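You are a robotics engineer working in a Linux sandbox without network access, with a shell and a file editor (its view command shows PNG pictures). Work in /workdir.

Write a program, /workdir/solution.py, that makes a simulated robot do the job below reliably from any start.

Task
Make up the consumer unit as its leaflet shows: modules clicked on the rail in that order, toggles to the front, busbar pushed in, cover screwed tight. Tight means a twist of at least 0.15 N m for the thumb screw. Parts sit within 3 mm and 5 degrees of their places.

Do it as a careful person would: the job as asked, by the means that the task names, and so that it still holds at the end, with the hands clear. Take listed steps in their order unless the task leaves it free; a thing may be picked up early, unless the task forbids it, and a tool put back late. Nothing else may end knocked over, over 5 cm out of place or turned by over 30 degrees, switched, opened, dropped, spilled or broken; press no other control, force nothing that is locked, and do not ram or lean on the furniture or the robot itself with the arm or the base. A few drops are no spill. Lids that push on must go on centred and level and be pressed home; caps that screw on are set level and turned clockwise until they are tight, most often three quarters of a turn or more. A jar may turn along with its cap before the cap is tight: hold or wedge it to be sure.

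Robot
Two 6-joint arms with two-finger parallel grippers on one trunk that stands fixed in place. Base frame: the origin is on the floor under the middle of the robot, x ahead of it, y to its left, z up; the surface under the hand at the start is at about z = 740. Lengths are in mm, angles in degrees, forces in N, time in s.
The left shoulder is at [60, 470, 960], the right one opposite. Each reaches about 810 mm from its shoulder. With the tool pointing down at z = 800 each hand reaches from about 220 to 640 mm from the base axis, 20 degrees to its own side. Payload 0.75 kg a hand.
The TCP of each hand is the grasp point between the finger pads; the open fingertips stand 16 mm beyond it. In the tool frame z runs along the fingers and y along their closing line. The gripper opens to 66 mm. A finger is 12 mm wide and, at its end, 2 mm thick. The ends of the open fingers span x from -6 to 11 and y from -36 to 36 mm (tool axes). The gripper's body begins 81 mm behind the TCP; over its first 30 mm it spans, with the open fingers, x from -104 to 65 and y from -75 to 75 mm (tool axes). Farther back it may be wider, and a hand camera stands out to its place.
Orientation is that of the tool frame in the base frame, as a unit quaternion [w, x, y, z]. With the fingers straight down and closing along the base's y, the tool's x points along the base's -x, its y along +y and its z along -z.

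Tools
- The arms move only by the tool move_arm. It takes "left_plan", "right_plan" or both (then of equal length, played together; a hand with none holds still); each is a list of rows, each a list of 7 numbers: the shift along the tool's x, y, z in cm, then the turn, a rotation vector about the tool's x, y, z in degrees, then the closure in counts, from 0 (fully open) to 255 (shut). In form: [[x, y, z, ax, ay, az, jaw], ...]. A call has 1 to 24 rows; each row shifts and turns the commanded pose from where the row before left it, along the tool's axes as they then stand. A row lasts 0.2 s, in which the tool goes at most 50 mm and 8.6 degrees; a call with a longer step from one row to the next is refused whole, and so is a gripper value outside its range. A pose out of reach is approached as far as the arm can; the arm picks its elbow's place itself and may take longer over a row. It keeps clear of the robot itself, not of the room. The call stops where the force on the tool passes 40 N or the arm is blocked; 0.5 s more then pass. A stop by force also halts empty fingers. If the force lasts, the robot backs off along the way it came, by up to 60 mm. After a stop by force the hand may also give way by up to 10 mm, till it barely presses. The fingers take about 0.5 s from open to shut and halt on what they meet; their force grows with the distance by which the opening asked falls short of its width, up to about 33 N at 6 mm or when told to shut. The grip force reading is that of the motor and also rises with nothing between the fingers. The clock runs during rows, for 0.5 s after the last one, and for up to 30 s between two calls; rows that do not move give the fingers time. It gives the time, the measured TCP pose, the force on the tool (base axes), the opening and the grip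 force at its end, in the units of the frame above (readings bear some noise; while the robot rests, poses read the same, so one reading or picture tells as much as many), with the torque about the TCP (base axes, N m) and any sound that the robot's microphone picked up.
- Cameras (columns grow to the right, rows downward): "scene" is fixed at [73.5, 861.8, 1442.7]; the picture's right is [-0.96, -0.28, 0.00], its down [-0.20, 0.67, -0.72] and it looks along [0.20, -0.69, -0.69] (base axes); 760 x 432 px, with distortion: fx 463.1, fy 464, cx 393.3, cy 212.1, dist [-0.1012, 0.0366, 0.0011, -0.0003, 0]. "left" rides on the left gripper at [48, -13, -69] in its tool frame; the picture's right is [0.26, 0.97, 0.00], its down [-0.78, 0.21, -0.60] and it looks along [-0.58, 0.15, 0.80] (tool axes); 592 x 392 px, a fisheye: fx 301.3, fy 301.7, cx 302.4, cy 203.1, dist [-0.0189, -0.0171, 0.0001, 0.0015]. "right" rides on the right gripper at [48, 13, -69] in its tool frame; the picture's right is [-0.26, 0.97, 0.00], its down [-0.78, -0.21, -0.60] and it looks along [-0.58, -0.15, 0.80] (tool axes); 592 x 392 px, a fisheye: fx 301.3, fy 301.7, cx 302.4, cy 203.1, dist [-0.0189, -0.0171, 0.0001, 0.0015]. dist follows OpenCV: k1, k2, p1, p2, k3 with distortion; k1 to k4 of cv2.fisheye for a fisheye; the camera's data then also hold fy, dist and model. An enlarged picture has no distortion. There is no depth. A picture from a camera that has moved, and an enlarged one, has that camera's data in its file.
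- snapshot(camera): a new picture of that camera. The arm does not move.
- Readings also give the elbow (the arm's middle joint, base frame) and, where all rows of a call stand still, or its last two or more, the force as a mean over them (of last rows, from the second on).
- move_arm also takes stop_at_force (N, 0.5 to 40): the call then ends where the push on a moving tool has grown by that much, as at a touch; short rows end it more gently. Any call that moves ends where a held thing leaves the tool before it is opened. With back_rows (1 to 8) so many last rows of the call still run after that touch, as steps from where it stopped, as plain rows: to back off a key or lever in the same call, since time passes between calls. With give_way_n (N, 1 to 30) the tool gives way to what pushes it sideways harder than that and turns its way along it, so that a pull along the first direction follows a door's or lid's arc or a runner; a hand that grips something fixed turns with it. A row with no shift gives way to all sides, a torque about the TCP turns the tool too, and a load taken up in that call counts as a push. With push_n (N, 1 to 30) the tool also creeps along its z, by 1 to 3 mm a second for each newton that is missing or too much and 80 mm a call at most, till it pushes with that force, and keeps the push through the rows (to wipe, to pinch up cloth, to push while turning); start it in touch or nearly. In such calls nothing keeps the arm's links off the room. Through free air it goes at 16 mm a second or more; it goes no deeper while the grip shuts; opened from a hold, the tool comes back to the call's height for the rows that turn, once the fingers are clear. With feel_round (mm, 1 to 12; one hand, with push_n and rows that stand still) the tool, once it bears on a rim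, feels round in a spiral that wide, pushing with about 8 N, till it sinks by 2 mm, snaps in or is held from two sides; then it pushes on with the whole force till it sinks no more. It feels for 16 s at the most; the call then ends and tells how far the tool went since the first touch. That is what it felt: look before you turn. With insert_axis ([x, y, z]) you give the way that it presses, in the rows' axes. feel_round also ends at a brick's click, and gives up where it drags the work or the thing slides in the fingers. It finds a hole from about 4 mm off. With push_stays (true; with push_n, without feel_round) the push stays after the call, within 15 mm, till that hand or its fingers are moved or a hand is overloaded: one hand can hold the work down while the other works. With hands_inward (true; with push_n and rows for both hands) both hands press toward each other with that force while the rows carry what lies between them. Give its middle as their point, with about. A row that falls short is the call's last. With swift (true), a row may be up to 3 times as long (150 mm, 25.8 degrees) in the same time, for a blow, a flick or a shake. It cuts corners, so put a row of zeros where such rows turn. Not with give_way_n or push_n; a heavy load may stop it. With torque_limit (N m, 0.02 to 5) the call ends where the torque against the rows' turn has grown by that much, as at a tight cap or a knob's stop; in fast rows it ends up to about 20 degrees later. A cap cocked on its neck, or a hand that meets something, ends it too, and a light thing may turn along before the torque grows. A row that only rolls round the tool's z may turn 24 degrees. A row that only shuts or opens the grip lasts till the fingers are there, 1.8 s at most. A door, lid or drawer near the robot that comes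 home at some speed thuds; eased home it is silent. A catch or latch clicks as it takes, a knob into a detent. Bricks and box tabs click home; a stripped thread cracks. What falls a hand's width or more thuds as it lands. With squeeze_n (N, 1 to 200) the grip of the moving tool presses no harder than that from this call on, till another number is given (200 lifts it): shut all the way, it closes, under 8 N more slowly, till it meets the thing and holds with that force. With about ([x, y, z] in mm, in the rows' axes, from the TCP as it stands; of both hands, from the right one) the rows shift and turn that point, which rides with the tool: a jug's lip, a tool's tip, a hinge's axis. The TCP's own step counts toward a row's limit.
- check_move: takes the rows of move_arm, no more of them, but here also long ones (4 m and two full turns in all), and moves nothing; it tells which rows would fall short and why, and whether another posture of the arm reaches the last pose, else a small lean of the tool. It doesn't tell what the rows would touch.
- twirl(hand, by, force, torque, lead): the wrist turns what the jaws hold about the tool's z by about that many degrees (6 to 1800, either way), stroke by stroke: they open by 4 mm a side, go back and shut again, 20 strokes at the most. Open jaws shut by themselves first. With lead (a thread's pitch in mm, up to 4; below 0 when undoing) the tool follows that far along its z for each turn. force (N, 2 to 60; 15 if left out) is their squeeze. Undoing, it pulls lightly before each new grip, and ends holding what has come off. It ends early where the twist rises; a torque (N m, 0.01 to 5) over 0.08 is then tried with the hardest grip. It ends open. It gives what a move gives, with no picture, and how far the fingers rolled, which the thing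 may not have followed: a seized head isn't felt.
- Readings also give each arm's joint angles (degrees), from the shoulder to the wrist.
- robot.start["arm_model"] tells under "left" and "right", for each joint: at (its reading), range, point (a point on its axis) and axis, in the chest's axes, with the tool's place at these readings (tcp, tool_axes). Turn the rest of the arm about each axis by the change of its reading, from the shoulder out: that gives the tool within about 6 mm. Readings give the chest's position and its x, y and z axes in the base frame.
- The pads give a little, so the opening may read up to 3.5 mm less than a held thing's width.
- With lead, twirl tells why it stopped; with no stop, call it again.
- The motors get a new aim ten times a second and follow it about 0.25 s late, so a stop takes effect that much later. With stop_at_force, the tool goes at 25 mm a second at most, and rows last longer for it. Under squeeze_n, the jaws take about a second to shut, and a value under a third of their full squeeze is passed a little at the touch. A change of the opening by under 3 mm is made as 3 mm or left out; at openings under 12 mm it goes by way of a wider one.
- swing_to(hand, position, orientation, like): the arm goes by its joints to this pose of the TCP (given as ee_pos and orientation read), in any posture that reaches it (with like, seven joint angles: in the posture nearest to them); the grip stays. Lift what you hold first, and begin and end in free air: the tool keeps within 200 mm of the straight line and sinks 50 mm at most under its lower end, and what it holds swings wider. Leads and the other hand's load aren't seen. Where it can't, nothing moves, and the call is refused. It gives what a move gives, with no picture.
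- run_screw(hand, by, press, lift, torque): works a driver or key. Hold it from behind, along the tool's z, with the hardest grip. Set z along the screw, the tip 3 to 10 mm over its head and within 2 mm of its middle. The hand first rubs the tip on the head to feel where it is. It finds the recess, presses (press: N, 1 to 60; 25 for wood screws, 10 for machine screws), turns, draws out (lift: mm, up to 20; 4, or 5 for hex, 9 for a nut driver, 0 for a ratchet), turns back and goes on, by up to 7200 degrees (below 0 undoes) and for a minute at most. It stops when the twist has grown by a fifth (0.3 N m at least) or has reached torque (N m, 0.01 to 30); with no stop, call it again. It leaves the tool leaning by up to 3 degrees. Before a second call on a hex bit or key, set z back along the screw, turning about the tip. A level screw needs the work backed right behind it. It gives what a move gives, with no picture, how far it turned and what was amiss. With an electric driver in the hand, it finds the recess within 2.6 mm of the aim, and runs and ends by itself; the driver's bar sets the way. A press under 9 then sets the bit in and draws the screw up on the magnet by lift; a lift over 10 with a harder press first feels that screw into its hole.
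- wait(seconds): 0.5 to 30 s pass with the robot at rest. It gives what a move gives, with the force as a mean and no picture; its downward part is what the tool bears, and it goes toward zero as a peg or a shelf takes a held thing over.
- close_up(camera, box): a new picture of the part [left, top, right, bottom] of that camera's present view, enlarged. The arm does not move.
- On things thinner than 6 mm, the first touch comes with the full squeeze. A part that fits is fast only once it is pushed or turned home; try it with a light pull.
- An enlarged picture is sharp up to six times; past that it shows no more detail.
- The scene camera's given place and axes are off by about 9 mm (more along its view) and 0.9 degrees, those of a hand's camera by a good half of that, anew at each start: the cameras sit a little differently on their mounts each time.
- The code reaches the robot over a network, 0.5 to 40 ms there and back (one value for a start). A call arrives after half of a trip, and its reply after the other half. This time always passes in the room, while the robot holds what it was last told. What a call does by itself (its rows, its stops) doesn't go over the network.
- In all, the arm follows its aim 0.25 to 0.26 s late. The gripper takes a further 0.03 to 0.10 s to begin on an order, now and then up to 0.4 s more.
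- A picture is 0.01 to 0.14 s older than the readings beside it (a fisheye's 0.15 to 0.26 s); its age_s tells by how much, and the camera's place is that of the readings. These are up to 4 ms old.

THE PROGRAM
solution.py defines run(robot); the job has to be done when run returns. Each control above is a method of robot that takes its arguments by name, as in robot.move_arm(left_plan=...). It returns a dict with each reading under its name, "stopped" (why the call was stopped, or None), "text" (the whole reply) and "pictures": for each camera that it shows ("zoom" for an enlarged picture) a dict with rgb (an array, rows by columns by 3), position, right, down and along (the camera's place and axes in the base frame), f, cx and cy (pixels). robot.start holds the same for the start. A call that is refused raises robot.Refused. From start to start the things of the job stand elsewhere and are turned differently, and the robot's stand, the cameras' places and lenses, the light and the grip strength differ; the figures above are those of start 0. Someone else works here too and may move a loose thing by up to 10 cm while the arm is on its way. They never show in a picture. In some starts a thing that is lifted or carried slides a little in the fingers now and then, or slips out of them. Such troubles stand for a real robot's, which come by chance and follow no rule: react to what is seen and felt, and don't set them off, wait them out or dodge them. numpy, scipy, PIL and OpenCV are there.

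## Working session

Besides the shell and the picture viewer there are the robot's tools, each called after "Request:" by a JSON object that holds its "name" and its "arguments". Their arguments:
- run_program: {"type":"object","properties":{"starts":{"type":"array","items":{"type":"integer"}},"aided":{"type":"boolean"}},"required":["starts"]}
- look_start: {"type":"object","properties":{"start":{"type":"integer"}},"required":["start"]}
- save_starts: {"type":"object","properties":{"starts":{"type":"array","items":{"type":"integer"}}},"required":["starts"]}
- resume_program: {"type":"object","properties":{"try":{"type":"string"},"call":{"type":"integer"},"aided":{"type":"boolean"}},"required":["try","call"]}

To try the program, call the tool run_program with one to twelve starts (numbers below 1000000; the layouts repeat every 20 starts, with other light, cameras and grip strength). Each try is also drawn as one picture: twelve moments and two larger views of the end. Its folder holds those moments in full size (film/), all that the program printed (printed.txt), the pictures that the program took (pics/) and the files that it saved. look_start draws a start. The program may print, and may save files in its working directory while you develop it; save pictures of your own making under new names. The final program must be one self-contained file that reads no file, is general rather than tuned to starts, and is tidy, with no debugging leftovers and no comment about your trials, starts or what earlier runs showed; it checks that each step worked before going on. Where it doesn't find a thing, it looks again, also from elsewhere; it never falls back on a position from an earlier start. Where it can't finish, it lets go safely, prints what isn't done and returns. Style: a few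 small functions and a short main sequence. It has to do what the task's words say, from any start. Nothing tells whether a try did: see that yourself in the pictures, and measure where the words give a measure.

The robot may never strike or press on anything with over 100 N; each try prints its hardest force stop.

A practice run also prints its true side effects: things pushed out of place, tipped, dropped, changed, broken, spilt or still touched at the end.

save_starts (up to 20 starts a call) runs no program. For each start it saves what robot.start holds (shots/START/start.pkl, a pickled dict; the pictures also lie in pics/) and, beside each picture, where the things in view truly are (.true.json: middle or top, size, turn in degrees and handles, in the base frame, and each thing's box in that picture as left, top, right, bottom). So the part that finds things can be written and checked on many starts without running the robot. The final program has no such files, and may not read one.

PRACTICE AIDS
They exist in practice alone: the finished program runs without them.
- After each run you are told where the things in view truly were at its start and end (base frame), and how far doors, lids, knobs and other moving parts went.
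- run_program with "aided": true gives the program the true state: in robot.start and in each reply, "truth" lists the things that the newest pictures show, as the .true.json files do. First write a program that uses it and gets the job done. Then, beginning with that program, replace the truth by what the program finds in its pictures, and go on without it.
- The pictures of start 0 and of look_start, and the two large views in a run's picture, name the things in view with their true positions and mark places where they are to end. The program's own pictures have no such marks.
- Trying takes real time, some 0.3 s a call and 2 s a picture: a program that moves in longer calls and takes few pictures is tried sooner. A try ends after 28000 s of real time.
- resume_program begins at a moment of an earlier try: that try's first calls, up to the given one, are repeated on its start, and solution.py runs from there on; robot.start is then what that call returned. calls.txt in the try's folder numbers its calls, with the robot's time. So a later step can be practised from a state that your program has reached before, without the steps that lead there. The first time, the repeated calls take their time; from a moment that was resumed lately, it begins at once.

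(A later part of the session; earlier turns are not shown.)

```bash
cd /workdir; cat src/calib.py src/detect.py src/plan.py
```

```text
from arm import *


# ---------------------------------------------------------------- calibration

def measure_fingers(arm):
    """Finds where the camera truly sits on the hand, from the fingers' edges."""
    sights = []
    for width in 25, 66:
        arm.grip(width)
        view = arm.picture([150, 90, 450, 390])
        view.pose, view.blockers = arm.read_mount, []
        sights.append((view, finger_shape(arm.width)))
    spread = 7, 5, 8, 0.4, 0.4, 0.4
    T, score = fit(sights, best_fit(*sights[0], np.eye(4), spread, tries=200)[0], np.diag(spread), anchor=np.eye(4))
    arm.mount = inv(T) @ arm.read_mount
    return score


def outlooks(arm, target, height, rng):
    """Random tool poses, with their joint angles, that see the target from about that height, clear of the fingers."""
    ray = arm.mount[:3, :3] @ unit_vector(np.array([0, -0.33, 1]))
    for far in np.linspace(0, 1, 1500):
        eye = target + rng.uniform(-1, 1, 3) * [110 + 100 * far, 90 + 600 * far, 35 + 50 * far] + [0, 0, height + 50 * far]
        T = down((0, 0, 0), rng.uniform(-110, 110))
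        T = swing(T[:3, :3] @ ray, unit_vector(target - eye)) @ T
        T[:3, 3] = eye - apply(T, arm.mount[:3, 3])
        near = norm(T[:3, 3] - 200 * T[:3, 2] - arm.chain.points[1]) < 575
        q = arm.postures(T) if near and T[2, 2] < 0.6 * far - 0.8 and 240 < T[0, 3] < 480 else np.zeros(6)
        if q[2] > 35 and q[4] > 25 and abs(q[3]) < 70 and abs(q[5]) < 110:
            yield T, q


def varied_outlooks(arm, target, rng):
    """Five outlooks with postures as unlike as can be, in an order of short ways."""
    found = list(islice(outlooks(arm, target, 290, rng), 30))
    chosen = found[:1]
    while len(chosen) < min(5, len(found)):
        chosen.append(max(found, key=lambda a: min(norm((a[1] - b[1]) * [1, 1, 1, 1, 1, 0.6]) for b in chosen)))
    return [T for T, q in sorted(chosen, key=lambda a: a[1][5] * np.sign(-arm.q[5]))]


def overview(arm, target, rng):
    """Goes to a handy outlook and takes a wide picture of the target; gives a list that is empty where there is none."""
    found = list(islice(outlooks(arm, target, 360, rng), 12))
    if found:
        arm.go(min(found, key=lambda a: norm(a[1] - arm.q) + 0.5 * norm((a[0] @ arm.mount)[:2, 3] - target[:2]))[0])
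    return [arm.picture([130, 0, 470, 260]) for _ in found[:1]]


def solve_offsets(arm, seen, T, known):
    """Sets the joint offsets so that the sightings (joints, pose in the tool) agree on one level
    pose near T, which may shift unless it is known. Gives that pose and the worst miss."""
    spread = np.r_[1.5, 1, 1, 2.5, 2.5, 4, [0.7] * 3, [0.25] * 3, np.array([50, 50, 8, 10]) * (0.01 if known else 1)]

    def misses(x):
        arm.offset, arm.flange = x[:6], nudge(np.eye(4), x[6:12])
        level = nudge(T, np.r_[x[12:15], 0, 0, x[15]])
        return level, np.array([gap(level, arm.pose_at(q) @ S) for q, S in seen]) / [0.7, 0.7, 0.7, 0.2, 0.2, 0.2]

    x = least_squares(lambda x: np.r_[misses(x)[1].ravel(), x / spread], np.zeros(16)).x
    level, miss = misses(x)
    return level, np.abs(miss).max()
from calib import *


# ---------------------------------------------------------------- finding things

class EdgeMaps:
    """The edges of several views, laid on level planes over a patch of the bench and sorted by bearing."""
    BINS, RIM = 12, 90

    def __init__(self, views, low, high, cell):
        self.low, self.cell, self.planes = np.array(low, float), cell, {}
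        self.size = np.int32((high - self.low) / cell) + 1
        self.views = [(view, *self.outline(view)) for view in views]

    @staticmethod
    def outline(view):
        """The view's mask of what the hand leaves free, and rays to its edges and a step along them."""
        def rays(uv):
            return np.c_[(uv - view.centre) / view.f, np.ones(len(uv))] @ view.pose[:3, :3].T

        h, w = view.img.shape[:2]
        grid = np.stack(np.meshgrid(np.arange(4, w, 8), np.arange(4, h, 8)), -1)
        free = view.shows(view.pose[:3, 3] + 200 * rays(grid.reshape(-1, 2))).reshape(grid.shape[:2])
        free = cv2.resize(cv2.erode(np.float32(free), np.ones((3, 3))), (w, h))
        slope = np.stack([cv2.Sobel(view.img, cv2.CV_32F, 1 - k, k) / 4 for k in (0, 1)], -1)
        slope = np.take_along_axis(slope, norm(slope, axis=3).argmax(2)[..., None, None], 2)[:, :, 0]
        v, u = np.nonzero(cv2.Canny(np.int16(1000 * slope[..., 0]), np.int16(1000 * slope[..., 1]), 35, 50, L2gradient=True) * (free > 0.5))
        size, along = norm(slope[v, u], axis=1), unit_vector(slope[v, u])[:, ::-1] * [1, -1]
        order = np.argsort(size)
        return free, rays(np.c_[u, v])[order], rays(np.c_[u, v] + along)[order], (size ** 2 / (size ** 2 + 0.08 ** 2))[order]

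    def plane(self, z):
        """By bearing and cell, from 0 to 4: how well the views agree on an edge at this height."""
        if z not in self.planes:
            w, h = self.size + 2 * self.RIM
            origin = self.low - self.RIM * self.cell
            total, cover = np.zeros((self.BINS, h, w), np.float32), np.zeros((h, w), np.float32)
            for view, free, at, ahead, strength in self.views:
                eye = view.pose[:3, 3]
                a, b = ((eye + r * ((z - eye[2]) / r[:, 2:].clip(None, -0.2)) - [*origin, 0]) / self.cell for r in (at, ahead))
                ok = ((a[:, :2] > 0) & (a[:, :2] < [w - 1, h - 1])).all(1) & (at[:, 2] < -0.2)
                bearing = np.arctan2(*(b - a)[ok, 1::-1].T) / np.pi * self.BINS
                marks = np.zeros_like(total)
                for k in np.floor(bearing), np.ceil(bearing):
                    marks[np.int32(k) % self.BINS, np.int32(a[ok, 1] + 0.5), np.int32(a[ok, 0] + 0.5)] = strength[ok]
                total += [cv2.dilate(m, np.ones((3, 3))) for m in marks]
                K = np.array([[view.f, 0, view.centre[0]], [0, view.f, view.centre[1]], [0, 0, 1]])
                H = K @ view.pose[:3, :3].T @ np.c_[np.eye(3, 2) * self.cell, [*origin, z] - eye]
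                cover += cv2.warpPerspective(free, H, (int(w), int(h)), flags=cv2.WARP_INVERSE_MAP)
            total /= cover.clip(1)
            self.planes[z] = np.uint8((total - 0.6 * cv2.blur(total.mean(0), (5, 5))).clip(0, 0.8) * 5 + 0.5)
        return self.planes[z]

    def sweep(self, thing, level, tumbled=False):
        """The poses of the thing on a level, best first by the edges that they meet."""
        (w, h), shape = self.size, thing.shape
        best, which, poses = np.zeros((h, w), np.float32), np.zeros((h, w), int), []
        for rest in thing.tumbles() if tumbled else [*thing.rests, *thing.stands]:
            rest = shift(*-apply(rest, thing.middle)[:2], level) @ rest
            P, D = apply(rest, shape.P), shape.D @ rest[:3, :3].T
            seen = np.flatnonzero(shape.seen_from(apply(inv(rest), [0, 0, level + 350])) & (np.abs(D[:, 2]) < 0.5))
            seen = seen[np.linspace(0, len(seen) - 1, 60).astype(int)]
            planes = [self.plane(z) for z in 2 * self.cell * np.round(P[seen, 2] / (2 * self.cell))]
            for yaw in np.linspace(0, 360, 2 * int(1.6 * norm(P[seen, :2], axis=1).max() / self.cell + 6), endpoint=False):
                cells = np.int32(apply(turn(z=yaw), P[seen])[:, :2] / self.cell + self.RIM + 0.5)
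                bins = np.int32(np.round((np.degrees(np.arctan2(D[seen, 1], D[seen, 0])) + yaw) / 180 * self.BINS)) % self.BINS
                total = np.zeros((h, w), np.uint8)
                for plane, k, (i, j) in zip(planes, bins, cells):
                    total += plane[k, j:j + h, i:i + w]
                better = total > best
                best[better], which[better] = total[better], len(poses)
                poses.append(turn(z=yaw) @ rest)
        rank = best + cv2.GaussianBlur(best, (0, 0), 1) / 240
        j, i = np.nonzero(rank == cv2.dilate(rank, np.ones((7, 7))))
        order = np.argsort(-rank[j, i])[:400]
        return [shift(*(self.low + self.cell * np.array([i, j]))) @ poses[which[j, i]] for j, i in zip(j[order], i[order])]


def lookalikes(thing, T):
    """A pose and those that may be taken for it: turned half round and, for the busbar, off by a tooth."""
    about = shift(*apply(T, thing.middle))
    return [about @ turn(z=a) @ inv(about) @ T @ shift(x) for a in (0, 180) for x in (0, -PITCH, PITCH)[:3 if thing.name == 'busbar' else 1]]


def spot(view, thing, near):
    """The best fit of a large thing within 250 mm of a point, in a view whose pose is only roughly known."""
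    poses = EdgeMaps([view], near[:2] - 250, near[:2] + 250, 3.0).sweep(thing, near[2])[:3]
    return max((best_fit(view, thing.shape, T, (5, 5, 10, 3, 3, 2), tries=8) for pose in poses for T in lookalikes(thing, pose)),
               key=lambda r: r[1])


def confirm(views, thing, T, others):
    """Fits the thing near T in the views that show it. Gives its pose and its score."""
    hull = apply(T, thing.corners)
    views = sorted(views, key=lambda view: norm(view.pose[:2, 3] - T[:2, 3]) / 1000 - view.shows(hull).mean())[:3]
    sights = [(view, thing.shape) for view in views if view.shows(hull).mean() > 0.45]
    if not sights:
        return T, 0.0, None
    for _ in range(3):
        before, frame = T, shift(*apply(T, thing.middle))
        T, score = fit(sights, T, leeway(T, (3, 3, 2, 5, 5, 5), frame), (8, 5, 3), others)
        if score < 0.5 or norm(gap(before, T)[3:]) < 3:
            break
    fits = [fit([sight], T, leeway(T, (2, 2, 1, 0.5, 0.5, 1), frame), (4, 3), others) for sight in sights]
    fits = sorted(zip(fits, sights), key=lambda r: -r[0][1])
    scores = [score for (_, score), _ in fits]
    names = [name for (G, _), (view, _) in fits for name in [name_of(view, thing, G, others)] if name and in_shade(view, thing, G, others)]
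    return T, (scores[0] + sum(scores)) / (len(scores) + 1), names[0] if names else None


HUES = {'red': (2, -1, -1), 'yellow': (3, 2, -5), 'green': (-1, 2, -1), 'blue': (-1, 0, 1)}
SHADES = {'screw': (box_corners((-4, -4, 20), (4, 4, 24)), -2.0, -0.4),
          'busbar': ([(x, 0, 10) for x in range(-56, 57, 16)], -0.9, -0.15),
          'blank': ([(0, y, 62) for y in (-15, -5, 5, 15)] + [(0, y, 42) for y in (-34, 34)], -0.35, 1.0)}


def in_shade(view, thing, T, others):
    """Whether a colourless thing at T shows as the grey that it should be, against the picture's white."""
    if thing.name not in SHADES:
        return True
    points, darkest, brightest = SHADES[thing.name]
    P = apply(T, points)[view.shows(apply(T, points), others)]
    if 2 * len(P) < len(points):
        return False
    shade = np.median(view.sample(view.project(P)[None])[0], 0) - np.percentile(view.img[::8, ::8], 99, (0, 1))
    return darkest < shade.mean() < brightest and np.ptp(shade) < 0.27


def name_of(view, thing, T, others):
    """What a thing of this shape at T is, if the view tells: modules go by their toggles' colours."""
    if thing.name not in (*HUES, 'black', 'blank'):
        return thing.name
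    half, _, top = thing.corners[-1]
    xs = (half - 5) * unit_vector(apply(inv(T), view.pose[:3, 3]))[0] + np.array([-1.5, 0, 1.5])
    toggle = apply(T, list(product(xs, [-12.4, -11.4, -10.4, *[11.4, 12.4, 13.4] * (thing.name == 'blank')], [top - 4])))
    body = apply(T, list(product(xs, np.linspace(10, 21, 6), [NOSE_TOP - 2])))
    if not view.shows(np.r_[toggle, body], others).all():
        return None
    toggle, body = (view.sample(view.project(P)[None])[0] for P in (toggle, body))
    tint = toggle.mean(0) - np.percentile(body, 85, axis=0)
    name_of.tint = tint  # dev
    hues = unit_vector(np.array(list(HUES.values()))) @ tint
    if hues.max() > 0.13 - 0.1 * min(tint.mean(), 0):
        return list(HUES)[hues.argmax()]
    return 'black' if tint.mean() < -0.4 else 'blank'


def hole_votes(views, blank, near, others):
    """How many more views tell that the blank has its terminal's hole at its front than at its back."""
    votes = 0
    for view in views:
        T, score = fit([(view, blank.shape)], near, leeway(near, (3, 3, 1, 0.5, 0.5, 1)), (8, 5, 3), others)
        slant = unit_vector(apply(inv(T), view.pose[:3, 3]))[1]
        P = apply(T, list(product((-7, -2, 2, 7), [np.sign(slant) * 41], (21, 23, 25))))
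        if score > 0.8 and abs(slant) > 0.27 and view.shows(P, others).all():
            contrast = view.sample(view.project(P)[None]).reshape(4, -1).mean(1) @ [0.5, -0.5, -0.5, 0.5]
            votes += np.sign(slant) * (int(contrast < 0.01) - int(contrast > 0.07))
    return votes


def overlaps(thing, T, others):
    """Whether the thing at T would stand in the room of one of the others."""
    core = apply(T, thing.middle + np.r_[0.6 * (thing.corners - thing.middle), [[0, 0, 0]]])
    return any(((P > other.corners[0] - 1) & (P < other.corners[-1] + 1)).all(1).any()
               for other in others for P in [apply(inv(other.pose), core)])


def rested(thing, T, board):
    """The pose with the thing set on the board or the table, and set level if it nearly is."""
    def ground(P):
        return board.pose[2, 3] - BOARD_HEIGHT * (np.abs(apply(inv(board.pose), P)) > board.corners[-1] + 3)[..., :2].any(-1)

    middle = shift(*apply(T, thing.middle))
    for rest in *thing.rests, *thing.stands:
        up = (T @ inv(rest))[:3, 2]
        if up[2] > np.cos(np.radians(20 if thing.name == 'screw' else 5)):
            T = middle @ swing(up, [0, 0, 1]) @ inv(middle) @ T
            return shift(z=ground(middle[:3, 3]) - (T @ inv(rest))[2, 3]) @ T
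    P = apply(T, thing.shape.P)
    return shift(z=(ground(P) - P[:, 2]).max()) @ T
from detect import *


# ---------------------------------------------------------------- planning grasps and regrasps

CARRY, HOVER, REGRASP = 102, 90, 10         # heights over the board for loads and fingertips; the cost of a regrasp


class Relief:
    """The heights of all that stands on the bench, widened by a margin."""
    CELL, ORIGIN = 2.0, np.array([0, -800])

    def __init__(self, board, things):
        self.level = board.pose[2, 3]
        xy = np.stack(np.meshgrid(np.arange(450), np.arange(900)), -1) * self.CELL + self.ORIGIN
        behind = (xy - board.pose[:2, 3]) @ board.pose[:2, 1] - 185
        self.heights = np.float32(self.level - BOARD_HEIGHT + 1.4 * behind.clip(0))      # the table and the leaflet
        self.heights[xy[..., 0] < 172] = self.level + 90                                # the robot's stand
        for thing in board, *things:
            for low, high in *thing.shape.boxes, thing.corners[[0, -1]] * [1, 1, 0.05]:
                P, mask = apply(thing.pose, box_corners(low, high)), np.zeros(self.heights.shape, np.uint8)
                cv2.fillConvexPoly(mask, cv2.convexHull(np.int32(np.round((P[:, :2] - self.ORIGIN) / self.CELL))), 1)
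                np.maximum(self.heights, P[:, 2].max(), out=self.heights, where=mask > 0)
        self.maps = np.array([cv2.dilate(self.heights, np.ones((n, n))) for n in (3, 9)])

    def under(self, P, wide=False):
        ij = np.int32((P[..., :2] - self.ORIGIN) / self.CELL + 0.5).clip(0, np.array(self.heights.shape[::-1]) - 1)
        return self.maps[np.int8(wide), ij[..., 1], ij[..., 0]]


def backed_off(T, floor):
    """Tool poses drawn back along the fingers till their tips are above the floor."""
    T, fall = T.copy(), np.maximum(-T[..., 2, 2], 0.6)
    T[..., :3, 3] -= T[..., :3, 2] * np.maximum((floor - T[..., 2, 3]) / fall + 16.4, 30)[..., None]
    return T


def grasp_costs(arm, thing, G, opening, poses, relief, fingers=True):
    """How awkward the grasp G is with the thing at each of the poses; infinite where it can't be made.
    Without fingers, only the rest of the hand has to keep clear."""
    T, cost = poses @ G, np.full(len(poses), np.inf)
    which = np.flatnonzero(T[:, 2, 2] < -0.35)
    lifted = T[which]
    lifted[:, 2, 3] += relief.level + CARRY - apply(poses[which], thing.corners)[..., 2].min(1)
    q = np.array([arm.postures(P) for P in (T[which], lifted, backed_off(T[which], relief.level + HOVER))])
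    q, which = q[:, np.isfinite(q).all((0, 2))], which[np.isfinite(q).all((0, 2))]
    points = hand_points(opening)[fingers | (hand_points(opening)[:, 2] < -30)]
    P, need = apply(T[which], points), np.interp(points[:, 2], [-81, 0], [10, 1.5])
    strain = np.maximum.reduce([36 - q[..., 2], 25 - q[..., 4], np.abs(q[..., 3]) - 70, np.abs(q[..., 5]) - 155, 0 * q[..., 0]])
    awkward = strain.max(0) / 5 + np.abs(q[0, :, 3::2]).sum(1) / 500 + 1.5 * (P[..., 2] - relief.under(P, wide=True) < need).any(1)
    awkward += 40 * (T[which, 2, 2] + 0.56).clip(0)
    cost[which] = np.where((P[..., 2] - relief.under(P, points[:, 2] < -60) < need).any(1), np.inf, awkward)
    return cost


def free_places(thing, board, relief):
    """Poses in which the thing can be put down on the board or just beside it, and how cramped each is."""
    grid = np.array([board.pose @ shift(x, y) for x in range(-400, 521, 20) for y in range(-133, 140, 10)])
    grid[:, 2, 3] = relief.under(grid[:, :3, 3])
    grid = grid[grid[:, 2, 3] < relief.level + 1]
    places, costs = [], []
    for i, rest in enumerate(thing.rests):
        low, high = apply(rest, thing.corners).min(0), apply(rest, thing.corners).max(0)
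        middle, half = (low + high) / 2 * [1, 1, 0], (high - low) / 2 + 3
        foot = np.array(list(product(*(np.linspace(-h, h, int(h / 6) + 2) for h in half[:2]), [0])))
        for yaw in range(0, 360, 30):
            P = apply(grid @ turn(z=yaw), foot)
            flat = (np.abs(relief.under(P) - P[..., 2]) < 1).all(1)
            P = P[flat]
            places.append(grid[flat] @ turn(z=yaw) @ shift(*-middle) @ rest)
            costs.append(1.5 * (relief.under(P, wide=True) > P[..., 2] + 1).any(1) + 2 * (i > 0) + 2 * (P[:, 0, 2] < relief.level - 1))
    return np.concatenate(places), np.concatenate(costs)


def plan_grasp(arms, thing, goal, board, relief):
    """The best next grasp toward having the thing in the first arm's hand, fit to go to the goal; with no
    goal, toward having it elsewhere. Gives the arm, the grasp and, unless that is the last one, places to
    put it down with their costs. Gives None where there is no way."""
    ways = list(product(arms, thing.grasps))

    def costs(poses):
        return np.array([grasp_costs(arm, thing, g.pose, g.opening, poses, relief) + g.cost for arm, g in ways])

    def last_cost(arm, g):
        if arm is not arms[0] or not g.final:
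            return np.inf
        return 0 if goal is None else grasp_costs(arm, thing, g.pose, g.opening, goal @ thing.twins, relief, False).min()

    now, last = costs(thing.pose @ thing.twins), np.array([last_cost(*way) for way in ways])
    here = now.min(1) + [4 * thing.mishaps[arm.hand, g.pose.tobytes()] for arm, g in ways]
    onward = np.full(len(ways), np.inf)
    direct = onward if goal is None else last
    if REGRASP < (here + direct).min() and here.min() < np.inf:
        places, cramp = free_places(thing, board, relief)
        there = costs(places)
        for _ in range(3):
            worth = (there + np.minimum(last, onward)[:, None]).min(0) + cramp + REGRASP
            onward = (there + worth).min(1, initial=np.inf)
    total = here + np.minimum(direct, onward)
    best = total.argmin()
    if np.isinf(total[best]):
        return None
    thing.pose = thing.pose @ thing.twins[now[best].argmin()]
    return *ways[best], None if direct[best] <= onward[best] else (places, worth)
```

```bash
cd /workdir; cat src/bench.py; cat src/dbg.py src/exp.py build.py
```

```text
from plan import *
import dbg  # dev


# ---------------------------------------------------------------- what is known of the bench

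class Bench:
    """The two arms, and the things with the places where they were last seen."""
    PARKED = {'left': down((280, 520, 1050), 0), 'right': down((280, -380, 1050), 0)}
    SIGHTS = [(-300, 10), (-170, 50), (-20, 130), (120, 120), (200, 0), (270, 110), (340, -20), (420, 80)]     # from the unit

    def __init__(self, robot, loose):
        self.arms = self.left, self.right = Arm(robot, 'left'), Arm(robot, 'right')
        self.board, self.unit, self.loose = Thing('board', board_shape()), Thing('unit', unit_shape()), loose
        self.level, self.working, self.calibrated, self.rng = TABLE + BOARD_HEIGHT, None, [], np.random.default_rng(0)
        self.last_grasp = False         # whether the left hand's load is gripped fit to go to its place

    def things(self, but=None):
        for arm in self.arms:
            if arm.load:
                arm.load.pose = arm.pose @ arm.grasp
        return [t for t in (self.unit, *self.loose) if t is not but and (t is self.unit or not t.lost)]

    def missing(self):
        return [t for t in (self.unit, *self.loose) if t.lost]

    def blockers(self, but):
        return [(t.shape, t.pose) for t in self.things(but)]

    def relief(self, but):
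        return Relief(self.board, self.things(but))

    def pick(self, name):
        """The loose thing of that name; of two alike, the upright one or else the one farther back."""
        alike = [t for t in self.things() if t.name == name]
        if not alike:
            raise Trouble(f'no {name} part was found')
        return max(alike, key=lambda t: (t.pose[2, 2] > 0.9, t.pose[:3, 3] @ self.board.pose[:3, 1]))

    def fitted(self, thing, place):
        """From now on the thing is part of the unit."""
        self.loose.remove(thing)
        self.unit.shape.join(thing.shape, place[:3, 3])

    def use(self, arm):
        """Gets the other arm out of this one's way, and calibrates this one the first time."""
        other = self.right if arm is self.left else self.left
        if self.working is not arm:
            other.travel(self.PARKED[other.hand], 880)
        self.working = arm
        if arm not in self.calibrated:
            self.calibrate(arm)
            self.calibrated.append(arm)

    def find_unit(self, arm):
        """Looks along the bench till the unit shows."""
        for y in 240, 120, 380, 0, 500, 240, -100:
            target = np.array([370, y, self.level])
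            for view in overview(arm, target, self.rng):
                T, score = spot(view, self.unit, target)
                dbg.log('spot', y, '%.2f' % score, dbg.pv(T), dbg.keep('first', arm, view))  # dev
                if score > 0.8:
                    return shift(*T[:2, 3], self.level) @ turn(z=yaw_of(T))
        raise Trouble('the unit was not found')

    def calibrate(self, arm):
        """Finds the camera's mount and the joints' offsets by looking at the fingers and the unit."""
        unit, known = self.unit, bool(self.calibrated)
        for _ in range(3):
            if measure_fingers(arm) > 0.8:
                break
            arm.go(shift(z=15) @ arm.pose @ turn(z=40))
        for _ in range(3):
            unit.pose, seen, worst = unit.pose if known else self.find_unit(arm), [], np.inf
            for pose in varied_outlooks(arm, unit.pose[:3, 3], self.rng):
                arm.go(pose)
                view = arm.look(apply(unit.pose, unit.corners), 25 if len(seen) < 2 else 12)
                T, score = best_fit(view, unit.shape, unit.pose, (12, 12, 8, 2, 2, 3), tries=20)
                T, score = (T, score) if score > 0.82 else spot(view, unit, unit.pose[:3, 3])
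                dbg.log('cal', arm.hand, arm.q.round(), 'score %.2f' % score, gap(unit.pose, T), dbg.keep('cal', arm, view))  # dev
                if score > 0.78:
                    seen.append((arm.q - arm.PLAY * arm.side, inv(arm.pose) @ T))
                    unit.pose, worst = solve_offsets(arm, seen, unit.pose, known)
            dbg.log('offsets', arm.offset, 'flange', gap(np.eye(4), arm.flange), 'worst %.1f' % worst, 'unit', dbg.pv(unit.pose))  # dev
            if len(seen) >= 4 and worst < 5:
                self.level = unit.pose[2, 3]
                return
            known = False
        raise Trouble(f'the {arm.hand} arm could not be calibrated')

    def survey(self):
        """Finds all things afresh; while any is missing, looks again from elsewhere."""
        self.use(self.working or self.left)
        views = {arm: [] for arm in self.arms}
        for thing in self.unit, *self.loose:
            thing.lost = True
        for again in range(3):
            for arm in sorted(self.arms, key=lambda arm: arm is not self.working):
                targets = apply(self.unit.pose, np.c_[self.SIGHTS + again * self.rng.uniform(-40, 40, (8, 2)), np.zeros(8)])
                for target in targets[(targets[:, 1] > 40) == (arm is self.left)][::1 if arm is self.left else -1]:
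                    self.use(arm)
                    arm.grip(66, at_once=False)
                    views[arm] += overview(arm, target, self.rng)
                    dbg.keep('s', arm, views[arm][-1])  # dev
            self.search([group for group in views.values() if group])
            if not self.missing():
                return

    def search(self, groups):
        """Places the missing things where the views show them: all views together, then each arm's own."""
        area, views = apply(self.unit.pose, box_corners((-540, -200, 0), (540, 230, 0)))[:, :2], sum(groups, [])
        if self.board.pose is None:
            self.find_board(views, area)
        for group in [views] + groups * (len(groups) > 1):
            maps, hunches, fits = EdgeMaps(group, area.min(0), area.max(0), 2.0), {}, defaultdict(list)
            for depth, least in (3, 0.8), (15, 0.72):
                for shape, thing in {thing.shape: thing for thing in self.missing()}.items():
                    alike = [t for t in self.missing() if t.shape is shape]
                    if shape not in hunches:
                        swept = [T for T in maps.sweep(thing, self.level) if thing is self.unit or not overlaps(thing, T, [self.unit])]
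                        hunches[shape] = iter([t.pose for t in alike if t.pose is not None] + swept)
                    for pose in islice((T for T in hunches[shape] if not self.taken(thing, T)), depth + len(alike)):
                        fits[shape] += [confirm(group, thing, T, self.blockers(thing)) for T in lookalikes(thing, pose)]
                    for T, score, name in sorted(fits[shape], key=lambda r: -r[1]):
                        for found in [t for t in alike if t.lost and t.name == name and score > least and not self.taken(t, T)][:1]:
                            self.place(found, T, views)
                            dbg.log('found', found.name, len(group), depth, '%.2f' % score, dbg.pv(found.pose))  # dev
            if not self.missing():
                return

    def taken(self, thing, T):
        return overlaps(thing, T, [t for t in self.things(thing) if t is not self.unit])

    def place(self, thing, T, views):
        """Notes where a thing was found. The blank's two ends differ only by a hole; unless that shows, it faces as before."""
        if thing.name == 'blank':
            former = self.board.pose if thing.pose is None else thing.pose
            if hole_votes(views, thing, T, self.blockers(thing)) + 0.5 * T[:3, 1] @ former[:3, 1] < 0:
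                T = T @ turn(z=180)
        in_unit = thing is not self.unit and overlaps(thing, T, [self.unit])
        thing.pose, thing.lost = T if in_unit else rested(thing, T, self.board), False

    def find_board(self, views, area):
        poses = EdgeMaps(views, area.min(0), area.max(0), 5.0).sweep(self.board, self.level)[:3]
        poses = [T for pose in poses for T in lookalikes(self.board, pose) if T[:3, 0] @ self.unit.pose[:3, 0] > 0.7]
        sights = [(view, self.board.shape) for view in views]
        fits = [fit(sights, T, leeway(T, (8, 8, 0.01, 0.01, 0.01, 1)), (12, 8, 5), self.blockers(None))
                for T in (*poses, self.unit.pose @ shift(y=30))]
        dbg.log('board', [(round(s, 2), dbg.pv(inv(self.unit.pose) @ T)[[0, 1, 5]]) for T, s in fits])  # dev
        self.board.pose = max(fits, key=lambda r: r[1])[0]

    def refind(self, view, thing, spread):
        """Corrects a thing's pose by a picture."""
        others, spreads = self.blockers(thing), [spread, np.multiply(spread, (4, 4, 1, 1, 1, 3)), (7, 7, 3, 8, 8, 4)]
        T, score = track(view, thing, thing.pose, spreads[:2 if thing is self.unit else 3], None, others)
        dbg.log('  refind', thing.name, '%.2f' % score, gap(thing.pose, T), dbg.show(view, [(thing.shape, T)], thing.name, others))  # dev
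        if score < 0.55 or norm(gap(thing.pose, T)[:3]) > 14 and name_of(view, thing, T, others) not in (thing.name, None):
            thing.lost = True
            raise Trouble(f'the {thing.name} part is not where it was')
        thing.pose, thing.lost = T, False

    def check_load(self, arm, view, spread):
        """Finds how the load sits in the fingers."""
        thing, spreads = arm.load, [spread, np.multiply(spread, (3, 1, 3, 2, 6, 2))]
        T, score = track(view, thing, arm.pose @ arm.grasp, spreads, arm.pose @ shift(z=10), self.blockers(thing))
        dbg.log('  held', thing.name, '%.2f' % score, gap(arm.grasp, inv(arm.pose) @ T), 'w', arm.width, dbg.show(view, [(thing.shape, T)], 'held', self.blockers(thing)))  # dev
        if score < 0.45:
            raise Trouble(f'the {thing.name} part has slid in the fingers')
        arm.grasp = inv(arm.pose) @ T


def track(view, thing, T, spreads, frame, others):
    """The best fit near T within the first of the spreads or, while that is poor, within the next."""
    best = T, -1.0
    for i, spread in enumerate(spreads):
        if best[1] < 0.72:
            found = best_fit(view, thing.shape, T, spread, frame, 30 if i else 12, others)
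            best = found if found[1] > best[1] + 0.05 else best
    return best
"""development hooks: logging of moves and overlays of fits"""
import pickle,time,os,sys
import vis,arm
from arm import *
np.set_printoptions(precision=2,suppress=True,linewidth=220)
N=[0]; cv2.setNumThreads(0)
def draw(view,items,others=(),scale=1):
    im=np.ascontiguousarray((255*(view.rgb[:,:,::-1]/255.)**.8).astype(np.uint8))
    for shape,T in items:
        m=edge_marks(view,shape,T,[o for o in list(items)+list(others) if o[1] is not T],3)
        if not len(m[0]): continue
        w=edge_rows(view,T,m,0.9)[:,1]
        for p,ww in zip(view.project(apply(T,m[0])),w): cv2.circle(im,(int(round(p[0]*16)),int(round(p[1]*16))),16,(0,255,0) if ww>.4 else (255,0,255),-1,cv2.LINE_AA,4)
    return im
def show(view,items,tag='',others=()):
    N[0]+=1; os.makedirs('ov',exist_ok=True)
    cv2.imwrite(f'ov/{N[0]:03d}_{tag}.jpg',draw(view,items,others),[1,88]); return N[0]
def truth(robot,name,k=0):
    t=[t for t in robot.start['truth'] if t['name']==name][k]
    return shift(*t['centre'][:2],t['foot_top_z'][0])@turn(z=t['yaw'])
def pv(T): return np.r_[T[:3,3],rotvec(T@turn(z=-yaw_of(T)))[:2],yaw_of(T)]
class Proxy:
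    """counts calls, logs replies"""
    def __init__(s,robot,n=0): s.r=robot; s.n=n; s.start=robot.start; s.Refused=robot.Refused; s.f=open('calls.log','w')
    def __getattr__(s,name):
        def f(**kw):
            t=time.time(); r=getattr(s.r,name)(**kw); s.n+=1
            if name not in('close_up','snapshot','check_move'):
                h=kw.get('hand') or ('left' if 'left_plan' in kw else 'right' if 'right_plan' in kw else 'left')
                extra={k:v for k,v in r.items() if not k.startswith(('left','right','chest','stopped in','stops so')) and k not in('t','text','pictures','truth') and v}
                opts={k:(len(v) if k.endswith('plan') else v) for k,v in kw.items()}
                print(s.n,r['t'],name,opts,r[h+'_ee_pos'],'F',r[h+'_wrist_force'],'M',r[h+'_ft_torque'],'w',r[h+'_grip_width'],r[h+'_grip_force'],extra or '',file=s.f,flush=True)
            return r
        return f
LOGF=[]
def log(*a):
    if not LOGF: LOGF.append(open('dev.log','w'))
    print(*a,file=LOGF[0],flush=True)
class Pk(pickle.Pickler):
    def persistent_id(s,o): return 'robot' if isinstance(o,Proxy) else None
def checkpoint(robot,name,state):
    with open(f'ck_{name}.pkl','wb') as f: pickle.dump((robot.n,N[0]),f); Pk(f).dump(state)
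    log('CHECKPOINT',name,'call',robot.n)
def restore(robot,path):
    class U(pickle.Unpickler):
        def persistent_load(s,p): return robot
    with open(path,'rb') as f:
        robot.n,N[0]=pickle.load(f); return U(f).load()
def pic(path):
    import json
    j=json.load(open(path+'.json')); j['rgb']=cv2.imread(path+'.png')[:,:,::-1]
    return View(j,camera_pose(j))
def parfit(views,make,par,names,Ts,spread,rounds=3,step=.4):
    """coordinate search on shape parameters; one pose per view"""
    par=dict(par)
    def sc(p):
        sh=make(**p); out=[fit([(v,sh)],T,spread,(5,3)) for v,T in zip(views,Ts)]
        return np.mean([o[1] for o in out]),[o[0] for o in out]
    best,Ts=sc(par)
    for r in range(rounds):
        for n in names:
            for d in (step,-step,3*step,-3*step):
                while True:
                    p=dict(par); p[n]+=d; s,T2=sc(p)
                    if s>best+1e-4: best,par,Ts=s,p,T2
                    else: break
        step/=2
    return par,best,Ts
KEPT=[]
def keep(tag,a,v):
    KEPT.append(dict(tag=tag,hand=a.hand,pose=v.pose,tool=a.pose,width=a.width,rgb=v.rgb,f=v.f,c=v.centre)); return len(KEPT)
from dbg import *
from job import *
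ORDER=[n for n,x in MODULES]
def new(robot): return Bench(robot,[cover(),*map(module,ORDER),busbar(),screw(),screw()])
def refresh(b):
    for t in b.loose:
        n=busbar() if t.name=='busbar' else cover() if t.name=='cover' else screw() if t.name=='screw' else module(t.name)
        t.__dict__.update({k:v for k,v in n.__dict__.items() if k not in('pose','lost')})
    return b
def work(robot,ck=None,last=99,leaf=False):
    """runs the job from the start or from a checkpoint file (named by the steps done)"""
    robot=Proxy(robot); first=int(ck.split('_')[-1][:-4]) if ck else 0
    b=refresh(restore(robot,'/workdir/runs/'+ck)) if ck else new(robot)
    try:
        if not ck: b.use(b.left)
        if leaf:
            L=b.left; L.go(down(apply(b.unit.pose,[50,110,290]),0,30),rest=1); cv2.imwrite('leaf.jpg',L.picture([140,0,470,260]).rgb[::-1,::-1,::-1])
        for i,(what,*step) in list(enumerate(plan_of_work()))[first:last]:
            log('STEP',i,what); attempt(b,*step); checkpoint(robot,str(i+1),b)
            if KEPT: pickle.dump((KEPT,b.unit.pose,robot.start.get('truth')),open(f'log{i}.pkl','wb')); KEPT.clear()
        log('DONE',b.working.reply['t'],'cpu',time.process_time())
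    except Trouble as e:
        print('NOT DONE',what,e); log('FAILED',what)
    finally:
        if KEPT: pickle.dump((KEPT,b.unit.pose,robot.start.get('truth')),open('log99.pkl','wb'))
    if last==99: clear_away(b)
"""builds the single-file program from src/ ; usage: python3 build.py out.py"""
import re,sys
LOCAL='geo vis parts arm calib detect plan bench job'.split()
out=[]
for m in LOCAL:
    lines=open(f'/workdir/src/{m}.py').read().split('\n')
    lines=[l for l in lines if not l.rstrip().endswith('# dev') and not re.match(r'from (%s) import \*'%'|'.join(LOCAL),l)]
    out.append('\n'.join(lines).strip('\n'))
head=open('/workdir/src/head.txt').read()
open(sys.argv[1],'w').write(head+'\n\n\n'.join(out)+'\n')
```

```bash
cd /workdir; cat src/job.py
```

```text
from bench import *


# ---------------------------------------------------------------- handling

WIDE = [110, 0, 490, 330]       # the part of a hand camera's view that shows the load and what is under it


class Seat:
    """A place for an arm's load, fixed to the unit or the board. Offsets are in the base's axes."""

    def __init__(self, bench, arm, base, place):
        self.bench, self.arm, self.base, self.place = bench, arm, base, place

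    def tool(self, x=0.0, y=0.0, z=0.0):
        return self.base.pose @ shift(x, y, z) @ self.place @ inv(self.arm.grasp)

    def off(self):
        return gap(self.place, inv(self.base.pose) @ self.arm.pose @ self.arm.grasp)

    def look(self, spread=3):
        """Finds the load and the unit afresh."""
        arm, size = self.arm, norm(self.arm.load.corners[-1] - self.arm.load.middle)
        view = arm.picture([0, 0, 592, 392] if size > 100 else WIDE)
        near = view if size > 30 else arm.look(apply(arm.pose @ arm.grasp, arm.load.corners))
        self.bench.check_load(arm, near, (1.5, 0.5, 1.5, 2 if size > 100 else 1, 1.5 if size > 30 else 3, 1))
        self.bench.refind(view, self.base, (spread, spread, 1.5, 0.3, 0.3, spread / 3))
        dbg.log(' off', self.off())  # dev

    def approach(self, *offsets):
        """Brings the load over the seat and nearer, offset by offset, with a look at each."""
        self.arm.travel(self.tool(*offsets[0]), self.bench.level + CARRY)
        self.look(6)
        for offset in offsets[1:]:
            self.arm.go(self.tool(*offset), step=np.clip(offset[2] / 2, 3, 20))
            self.look()

    def slide(self, *offsets):
        """Slides the load through the offsets while it bears lightly, so that it sinks where it can."""
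        z = self.off()[2]
        self.arm.bear(z, *[self.tool(x, y, z) for x, y in offsets])
        dbg.log(' slid', self.off(), self.arm.reading('wrist_force'))  # dev

    def touch_down(self, x, y, z):
        """Settles the load at an offset and lets it down from there till it bears."""
        self.arm.settle(self.tool(x, y, z), 1.0, 5)
        dbg.log(' settled', self.off(), self.arm.reply['t'])  # dev
        self.arm.bear(z)
        dbg.log(' touch', self.off(), self.arm.reading('wrist_force'), self.arm.reply['t'])  # dev

    def press(self, force):
        self.arm.press(-force * self.base.pose[:3, 2])
        dbg.log(' press', force, self.off(), self.arm.reading('wrist_force'), self.arm.sounds)  # dev

    def holds(self):
        """Tries the load with a light pull."""
        self.arm.press()
        rise = self.arm.bear(12, force=-4)
        dbg.log(' pull', rise, self.off(), self.arm.reading('wrist_force'))  # dev
        return rise < 7


def take(bench, arm, thing, grasp):
    """Looks at the thing afresh, grips it, lifts it and sees how it sits in the fingers."""
    bench.use(arm)
    arm.opening = grasp.opening
    arm.grip(grasp.opening, at_once=False)
    hover = backed_off(thing.pose @ grasp.pose, bench.level + HOVER)
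    aside = hover @ shift(np.clip(apply(inv(grasp.pose), thing.corners)[:, 0].max() - 35, 0, 45))
    arm.travel(hover if np.isnan(arm.postures(aside)).any() else aside, bench.level + HOVER + 10)
    tilt = 0.4 if np.abs(thing.pose[2, :3]).max() > 0.998 else 3
    bench.refind(arm.look(apply(thing.pose, thing.corners), 25), thing, (6, 6, 1 + tilt, tilt, tilt, 3 if thing.name != 'screw' else 6))
    T = thing.pose @ grasp.pose
    arm.go(backed_off(T, bench.level + HOVER), T @ shift(z=-22), step=20)
    arm.go(T @ shift(z=-5), step=8)
    arm.settle(T, 1.3, 4)
    dbg.log('  settled', gap(T, arm.pose))  # dev
    arm.grip(0)
    if not -3.5 < arm.width - grasp.span < 2.5:
        raise Trouble(f'the fingers missed the {thing.name} part')
    arm.load, arm.grasp = thing, inv(arm.pose) @ thing.pose
    arm.go(arm.raised(T, bench.level + CARRY), step=20)
    bench.check_load(arm, arm.look(apply(arm.pose @ arm.grasp, thing.corners)), (3, 0.7, 3, 4 if thing.name == 'cover' else 1, 3, 1))
    dbg.log('  grip vs plan', gap(grasp.pose, inv(arm.grasp)))  # dev


def let_go(bench, arm, opening=None):
    """Lets up, opens the fingers and draws them back."""
    arm.press()
    if arm.load:
        arm.load.pose, arm.load = arm.pose @ arm.grasp, None
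    arm.grip(opening or arm.opening)
    arm.go(backed_off(arm.pose, bench.level + HOVER), step=20)


def put_down(bench, arm, places, costs):
    """Sets the load down at the best of the places that its present grasp allows."""
    thing = arm.load
    costs = costs + grasp_costs(arm, thing, inv(arm.grasp), arm.opening, shift(z=3) @ places, bench.relief(thing))
    if np.isinf(costs.min(initial=np.inf)):
        raise Trouble(f'there is no room to put the {thing.name} part down')
    seat = Seat(bench, arm, bench.board, inv(bench.board.pose) @ places[np.argmin(costs)])
    dbg.log(' put down', dbg.pv(seat.place), costs.min())  # dev
    arm.travel(seat.tool(z=16), bench.level + CARRY)
    arm.go(seat.tool(z=9), step=4)
    dbg.log(' above', seat.off(), arm.reply['t'])  # dev
    arm.bear(12)
    dbg.log(' touch', seat.off(), arm.reading('wrist_force'), arm.reply['t'])  # dev
    let_go(bench, arm)
    thing.pose = rested(thing, thing.pose, bench.board)


def make_room(bench, thing):
    """Moves the nearest loose neighbour that can be gripped away from a thing."""
    middle = apply(thing.pose, thing.middle)
    others = {other: norm(apply(other.pose, other.shape.P) - middle, axis=1).min() for other in bench.things(thing)[1:]}
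    for other in sorted((other for other in others if others[other] < 170), key=others.get):
        plan = plan_grasp(bench.arms, other, None, bench.board, bench.relief(other))
        if plan:
            arm, grasp, (places, costs) = plan
            dbg.log('ROOM', other.name, arm.hand, dbg.pv(other.pose), 'tool z', (other.pose @ grasp.pose)[:3, 2], grasp[1:])  # dev
            take(bench, arm, other, grasp)
            return put_down(bench, arm, places, costs + (230 - norm(places[:, :3, 3] - middle, axis=1)).clip(0) / 5)
    raise Trouble(f'no way to grip the {thing.name} part was found')


def fetch(bench, name, place):
    """Gets a thing into the left hand, gripped so that it can go to a place in the unit; gives that seat."""
    left, thing = bench.left, bench.left.load or bench.pick(name)
    for _ in range(8):
        goal, relief = bench.unit.pose @ place, bench.relief(thing)
        if left.load:
            costs = grasp_costs(left, thing, inv(left.grasp), left.opening, goal @ thing.twins, relief, False)
            return Seat(bench, left, bench.unit, place @ thing.twins[costs.argmin()])
        plan, bench.last_grasp = plan_grasp(bench.arms, thing, goal, bench.board, relief), False
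        if not plan:
            make_room(bench, thing)
            continue
        arm, grasp, onward = plan
        dbg.log('TAKE', thing.name, arm.hand, dbg.pv(thing.pose), 'tool z', (thing.pose @ grasp.pose)[:3, 2], grasp[1:], 't', bench.working.reply['t'])  # dev
        take(bench, arm, thing, grasp)
        if onward:
            put_down(bench, arm, *onward)
        bench.last_grasp = not onward
    raise Trouble(f'the {name} part could not be brought into the left hand')


# ---------------------------------------------------------------- the steps

MODULES = [('red', -81), ('black', -45), ('blue', -18), ('yellow', 0), ('blue', 18),
           ('green', 36), ('yellow', 54), ('green', 72), ('blank', 90)]
BUSBAR_X, BUSBAR_Y = 18, -33


def click_on(bench, name, x):
    """Clicks a module on the rail. It comes down a little to the right and to the back, clear of its
    neighbour and the ribs, and slides forward till its feet drop over the rail."""
    seat = fetch(bench, name, shift(x, RAIL_Y, SEAT_Z))
    arm, right = seat.arm, 0.8 if x < MODULES[-1][1] else -0.2
    seat.approach((5, 0, 88), (4, 2, 28))
    arm.sounds = ''
    try:
        for _ in range(4):
            arm.go(seat.tool(right, 2, 25), step=4)
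            arm.go(seat.tool(right, 2, 12), step=4)
            seat.look()
            arm.bear(1)
            dbg.log(' touch', seat.off(), arm.reading('wrist_force'), arm.reply['t'])  # dev
            if seat.off()[2] > 2:
                seat.slide((right, 2), (right, -2.5), (right, 1.5), (-0.5, -0.3))
            for force in range(8, 29, 4):
                if 'snap' not in arm.sounds and seat.off()[2] < 9:
                    seat.press(force)
            if 'snap' in arm.sounds:
                break
            arm.press()
            arm.go(seat.tool(*seat.off()[:2], 28), step=6)
            seat.look()
    except Trouble as trouble:
        print(f'Trouble: {trouble}.')
    if 'snap' not in arm.sounds:
        raise Trouble(f'the {name} module did not click')
    bench.fitted(arm.load, seat.place)
    let_go(bench, arm)


def lay_busbar(bench):
    """Lays the busbar on the ribs, with its teeth before the modules' terminals."""
    seat = fetch(bench, 'busbar', shift(BUSBAR_X, -52, RIB_TOP))
    seat.approach((0, 0, 72), (0, 0, 34), (0, 0, 13))
    for _ in range(5):
        seat.touch_down(0, 0, 7)
        seat.look()
        if (np.abs(seat.off()) < [1.8, 4, 5, 5, 3, 2]).all():
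            return let_go(bench, seat.arm, 21)
        seat.arm.go(seat.tool(z=14), step=6)
    raise Trouble('the busbar would not lie straight')


def push_busbar(bench):
    """Pushes the busbar in with the fingertips, steering it sideways as it goes. Unless it lies on the ribs, lays it there first."""
    arm, unit, bar = bench.left, bench.unit, bench.pick('busbar')

    def off():
        return gap(shift(BUSBAR_X, BUSBAR_Y, RIB_TOP), inv(unit.pose) @ bar.pose)

    def on_ribs():
        return (np.abs(off() + [0, 12, 0, 0, 0, 0]) < [3.2, 16, 7, 10, 5, 4]).all()

    def tips(y, z=36, x=0.0):
        return unit.pose @ shift(BUSBAR_X + x, y, z) @ down((0, 0, 0), -90, -15) @ shift(-7.35, 0, -16.4)

    def look():
        view = arm.picture(WIDE)
        bench.refind(view, unit, (3, 3, 1.5, 0.3, 0.3, 1))
        bench.refind(view, bar, (6, 6, 1, 1, 1, 2))
        dbg.log(' bar', dbg.pv(inv(unit.pose) @ bar.pose), 'tip', apply(inv(unit.pose) @ arm.pose, [7.35, 0, 16.4]), arm.reading('wrist_force'))  # dev

    if arm.load or not on_ribs():
        lay_busbar(bench)
    bench.use(arm)
    arm.grip(44, at_once=False)
    arm.travel(tips(-68, 70), bench.level + HOVER)
    look()
    if not on_ribs():
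        raise Trouble('the busbar lies askew')
    y = BUSBAR_Y + off()[1] - 15
    arm.go(tips(y, 42), step=8)
    arm.settle(tips(y + 3), 1.5, 4)
    for y in np.linspace(y + 8, BUSBAR_Y - 7, 5):
        look()
        x = gap(tips(y), arm.pose)[:3] @ unit.pose[:3, 0]
        arm.go(tips(y, x=np.clip(x - 1.3 * off()[0], -6, 6)), step=2)
        bar.pose = unit.pose @ shift(BUSBAR_X + off()[0], min(BUSBAR_Y, y + 7.5), RIB_TOP)
    for force in 8, 14, 20:
        arm.press(force * unit.pose[:3, 1])
        look()
        if off()[1] > -1.2:
            break
    home = (np.abs(off()) < [2.7, 2, 3.5, 6, 4, 3]).all()
    arm.press()
    arm.go(tips(-52, 38), tips(-57, 90), step=10)
    if not home:
        raise Trouble('the busbar did not go in')
    bench.fitted(bar, shift(BUSBAR_X, BUSBAR_Y, RIB_TOP))


def put_cover_on(bench):
    """Lowers the cover, held by one handle, over the modules' noses onto the unit's walls."""
    seat = fetch(bench, 'cover', shift(z=WALL_TOP))
    arm, thing = seat.arm, seat.arm.load
    seat.approach((0, 0, 85), (0, 0, 50), (0, 0, 32))
    for _ in range(8):
        seat.touch_down(0, 0, 23)
        seat.look()
        for step in range(3):
            if seat.off()[2] > 4 or norm(seat.off()[:2]) > 1.6:
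                seat.slide(*[(0, 2.5), (0, -2.5), (2.5, 0), (-2.5, 0)] * bool(step == 1 and seat.off()[2] > 12), (0, 0))
                seat.look()
        if seat.off()[2] < 4.5:
            break
        arm.go(seat.tool(*seat.off()[:2], 32), step=6)
        seat.look()
    else:
        raise Trouble('the cover would not go down')
    let_go(bench, arm, 18)
    view = arm.picture([0, 0, 592, 392])
    bench.refind(view, thing, (3, 3, 3, 1, 1, 1))
    bench.refind(view, bench.unit, (2, 2, 1.5, 0.3, 0.3, 0.7))
    off = gap(seat.place, inv(bench.unit.pose) @ thing.pose)
    dbg.log(' cover', off)  # dev
    if (np.abs(off) > [4, 4, 5, 3, 3, 2]).any():
        raise Trouble('the cover does not sit right')
    bench.fitted(thing, shift(*off[:2]) @ seat.place)


def stand_screw(bench, x):
    """Stands a screw in the post at x, so that its thread catches."""
    seat = fetch(bench, 'screw', shift(x, POST_Y, POST_TOP - 3))
    arm, thing = seat.arm, seat.arm.load
    seat.approach((0, 0, 43), (0, 0, 21))
    for aim in np.array([(0, 0), (0, 0), (1, 1), (-1, -1), (1, -1), (-1, 1)]) * 1.2:
        arm.go(seat.tool(*aim, 15), step=4)
        seat.look()
        seat.touch_down(*aim, 12)
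        if seat.off()[2] > 4.5:
            seat.slide(*aim + np.array([(0, 0), (2, 0), (0, 2), (-2, 0), (0, -2), (0, 0)]))
        seat.press(8)
        if seat.holds():
            bench.loose.remove(thing)
            return let_go(bench, arm, 32)
        arm.go(seat.tool(z=21), step=6)
    raise Trouble('the screw did not catch in its post')


def turn_screw(bench, x, strokes, till_tight):
    """Turns the screw in the post at x down, stroke by stroke, with a grip that slips before the thread would strip."""
    arm, unit, knob = bench.left, bench.unit, screw()
    knob.pose = unit.pose @ shift(x, POST_Y, POST_TOP - 5)
    bearing = np.degrees(np.arctan2(*(knob.pose[:3, 3] - arm.chain.points[0])[1::-1]))

    def tool(yaw, z=COVER_TOP + WALL_TOP + 6.5):
        return down([*knob.pose[:2, 3], unit.pose[2, 3] + z], bearing + yaw) @ shift(z=-16.4)

    def look():
        bench.refind(arm.picture(WIDE), unit, (3, 3, 1.5, 0.3, 0.3, 1))
        knob.pose = unit.pose @ shift(x, POST_Y, POST_TOP - 5)
        bench.refind(arm.look(apply(knob.pose, knob.corners)), knob, (1, 1, 3, 1, 1, 1))
        dbg.log(' knob', dbg.pv(inv(unit.pose) @ knob.pose))  # dev
        return (inv(unit.pose) @ knob.pose)[2, 3]

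    bench.use(arm)
    arm.opening = 34
    arm.grip(34, at_once=False)
    arm.travel(tool(0, 105), bench.level + HOVER + 10)
    look()
    arm.go(tool(0), step=8)
    for _ in range(strokes):
        arm.roll(arm.q[5] + arm.lead[5] - 105)
        arm.settle(tool(105), 1.8, 2)
        arm.press()
        arm.grip(0)
        if abs(arm.width - 22) > 3:
            raise Trouble('the fingers missed the screw')
        twist = arm.roll(205, torque_limit=0.2)
        dbg.log(' stroke %.3f' % twist, arm.q[5].round(), arm.width, arm.reply['stopped'], arm.sounds)  # dev
        if twist > 0.1 or arm.reply['stopped']:
            twist = np.mean([arm.roll(8) for _ in range(5)][1:])
            dbg.log('  twist %.3f' % twist)  # dev
        arm.press()
        arm.grip(34)
        if twist > 0.19:
            break
    arm.go(tool(np.clip(arm.q[5], -105, 105), 105), step=15)
    if till_tight and (twist < 0.19 or look() > POST_TOP - 6.5):
        raise Trouble('the screw did not get tight')


# ---------------------------------------------------------------- the job

def recover(bench, afresh):
    """Draws the working hand back. A load is put down unless it can be kept for another try, and all
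    things are found again where any is missing or a fresh start is called for."""
    arm = bench.working or bench.left
    if arm.load and arm.width < 4:
        arm.load.lost, arm.load = True, None
    if not arm.load:
        let_go(bench, arm)
    else:
        arm.go(arm.raised(shift(z=10) @ arm.pose, bench.level + CARRY), step=10)
        if bench.last_grasp and not afresh and not bench.unit.lost:
            return
        put_down(bench, arm, *free_places(arm.load, bench.board, bench.relief(arm.load)))
    if afresh or bench.missing():
        bench.survey()


def attempt(bench, step, *arguments):
    """Does a step; after trouble, tidies up and tries it again."""
    for tries in range(7):
        try:
            if tries:
                recover(bench, afresh=tries % 2 == 0)
            return step(bench, *arguments)
        except (Trouble, bench.left.robot.Refused) as trouble:
            print(f'Trouble: {trouble}.')
            dbg.log('TROUBLE', trouble, bench.working.reply['t'])  # dev
    raise Trouble('there was too much trouble')


def clear_away(bench):
    """Puts down what is still held and takes both hands out of the way."""
    for arm, pose in (bench.right, bench.PARKED['right']), (bench.left, down((330, 60, 1060), 0)):
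        try:
            if arm.load:
                put_down(bench, arm, *free_places(arm.load, bench.board, bench.relief(arm.load)))
            arm.travel(pose, 880)
        except (Trouble, arm.robot.Refused) as trouble:
            print(f'Trouble: {trouble}.')


def plan_of_work():
    return [('find the parts', Bench.survey),
            *[(f'click the {name} module on', click_on, name, x) for name, x in MODULES],
            ('push the busbar in', push_busbar), ('put the cover on', put_cover_on),
            ('stand the right screw', stand_screw, POST_X), ('start the right screw', turn_screw, POST_X, 2, False),
            ('stand the left screw', stand_screw, -POST_X), ('tighten the left screw', turn_screw, -POST_X, 18, True),
            ('tighten the right screw', turn_screw, POST_X, 18, True)]


def run(robot):
    bench = Bench(robot, [cover(), *(module(name) for name, _ in MODULES), busbar(), screw(), screw()])
    work = plan_of_work()
    try:
        while work:
            attempt(bench, *work[0][1:])
            work.pop(0)
    except Trouble:
        print('Not done:', '; '.join(what for what, *_ in work) + '.')
    clear_away(bench)
```

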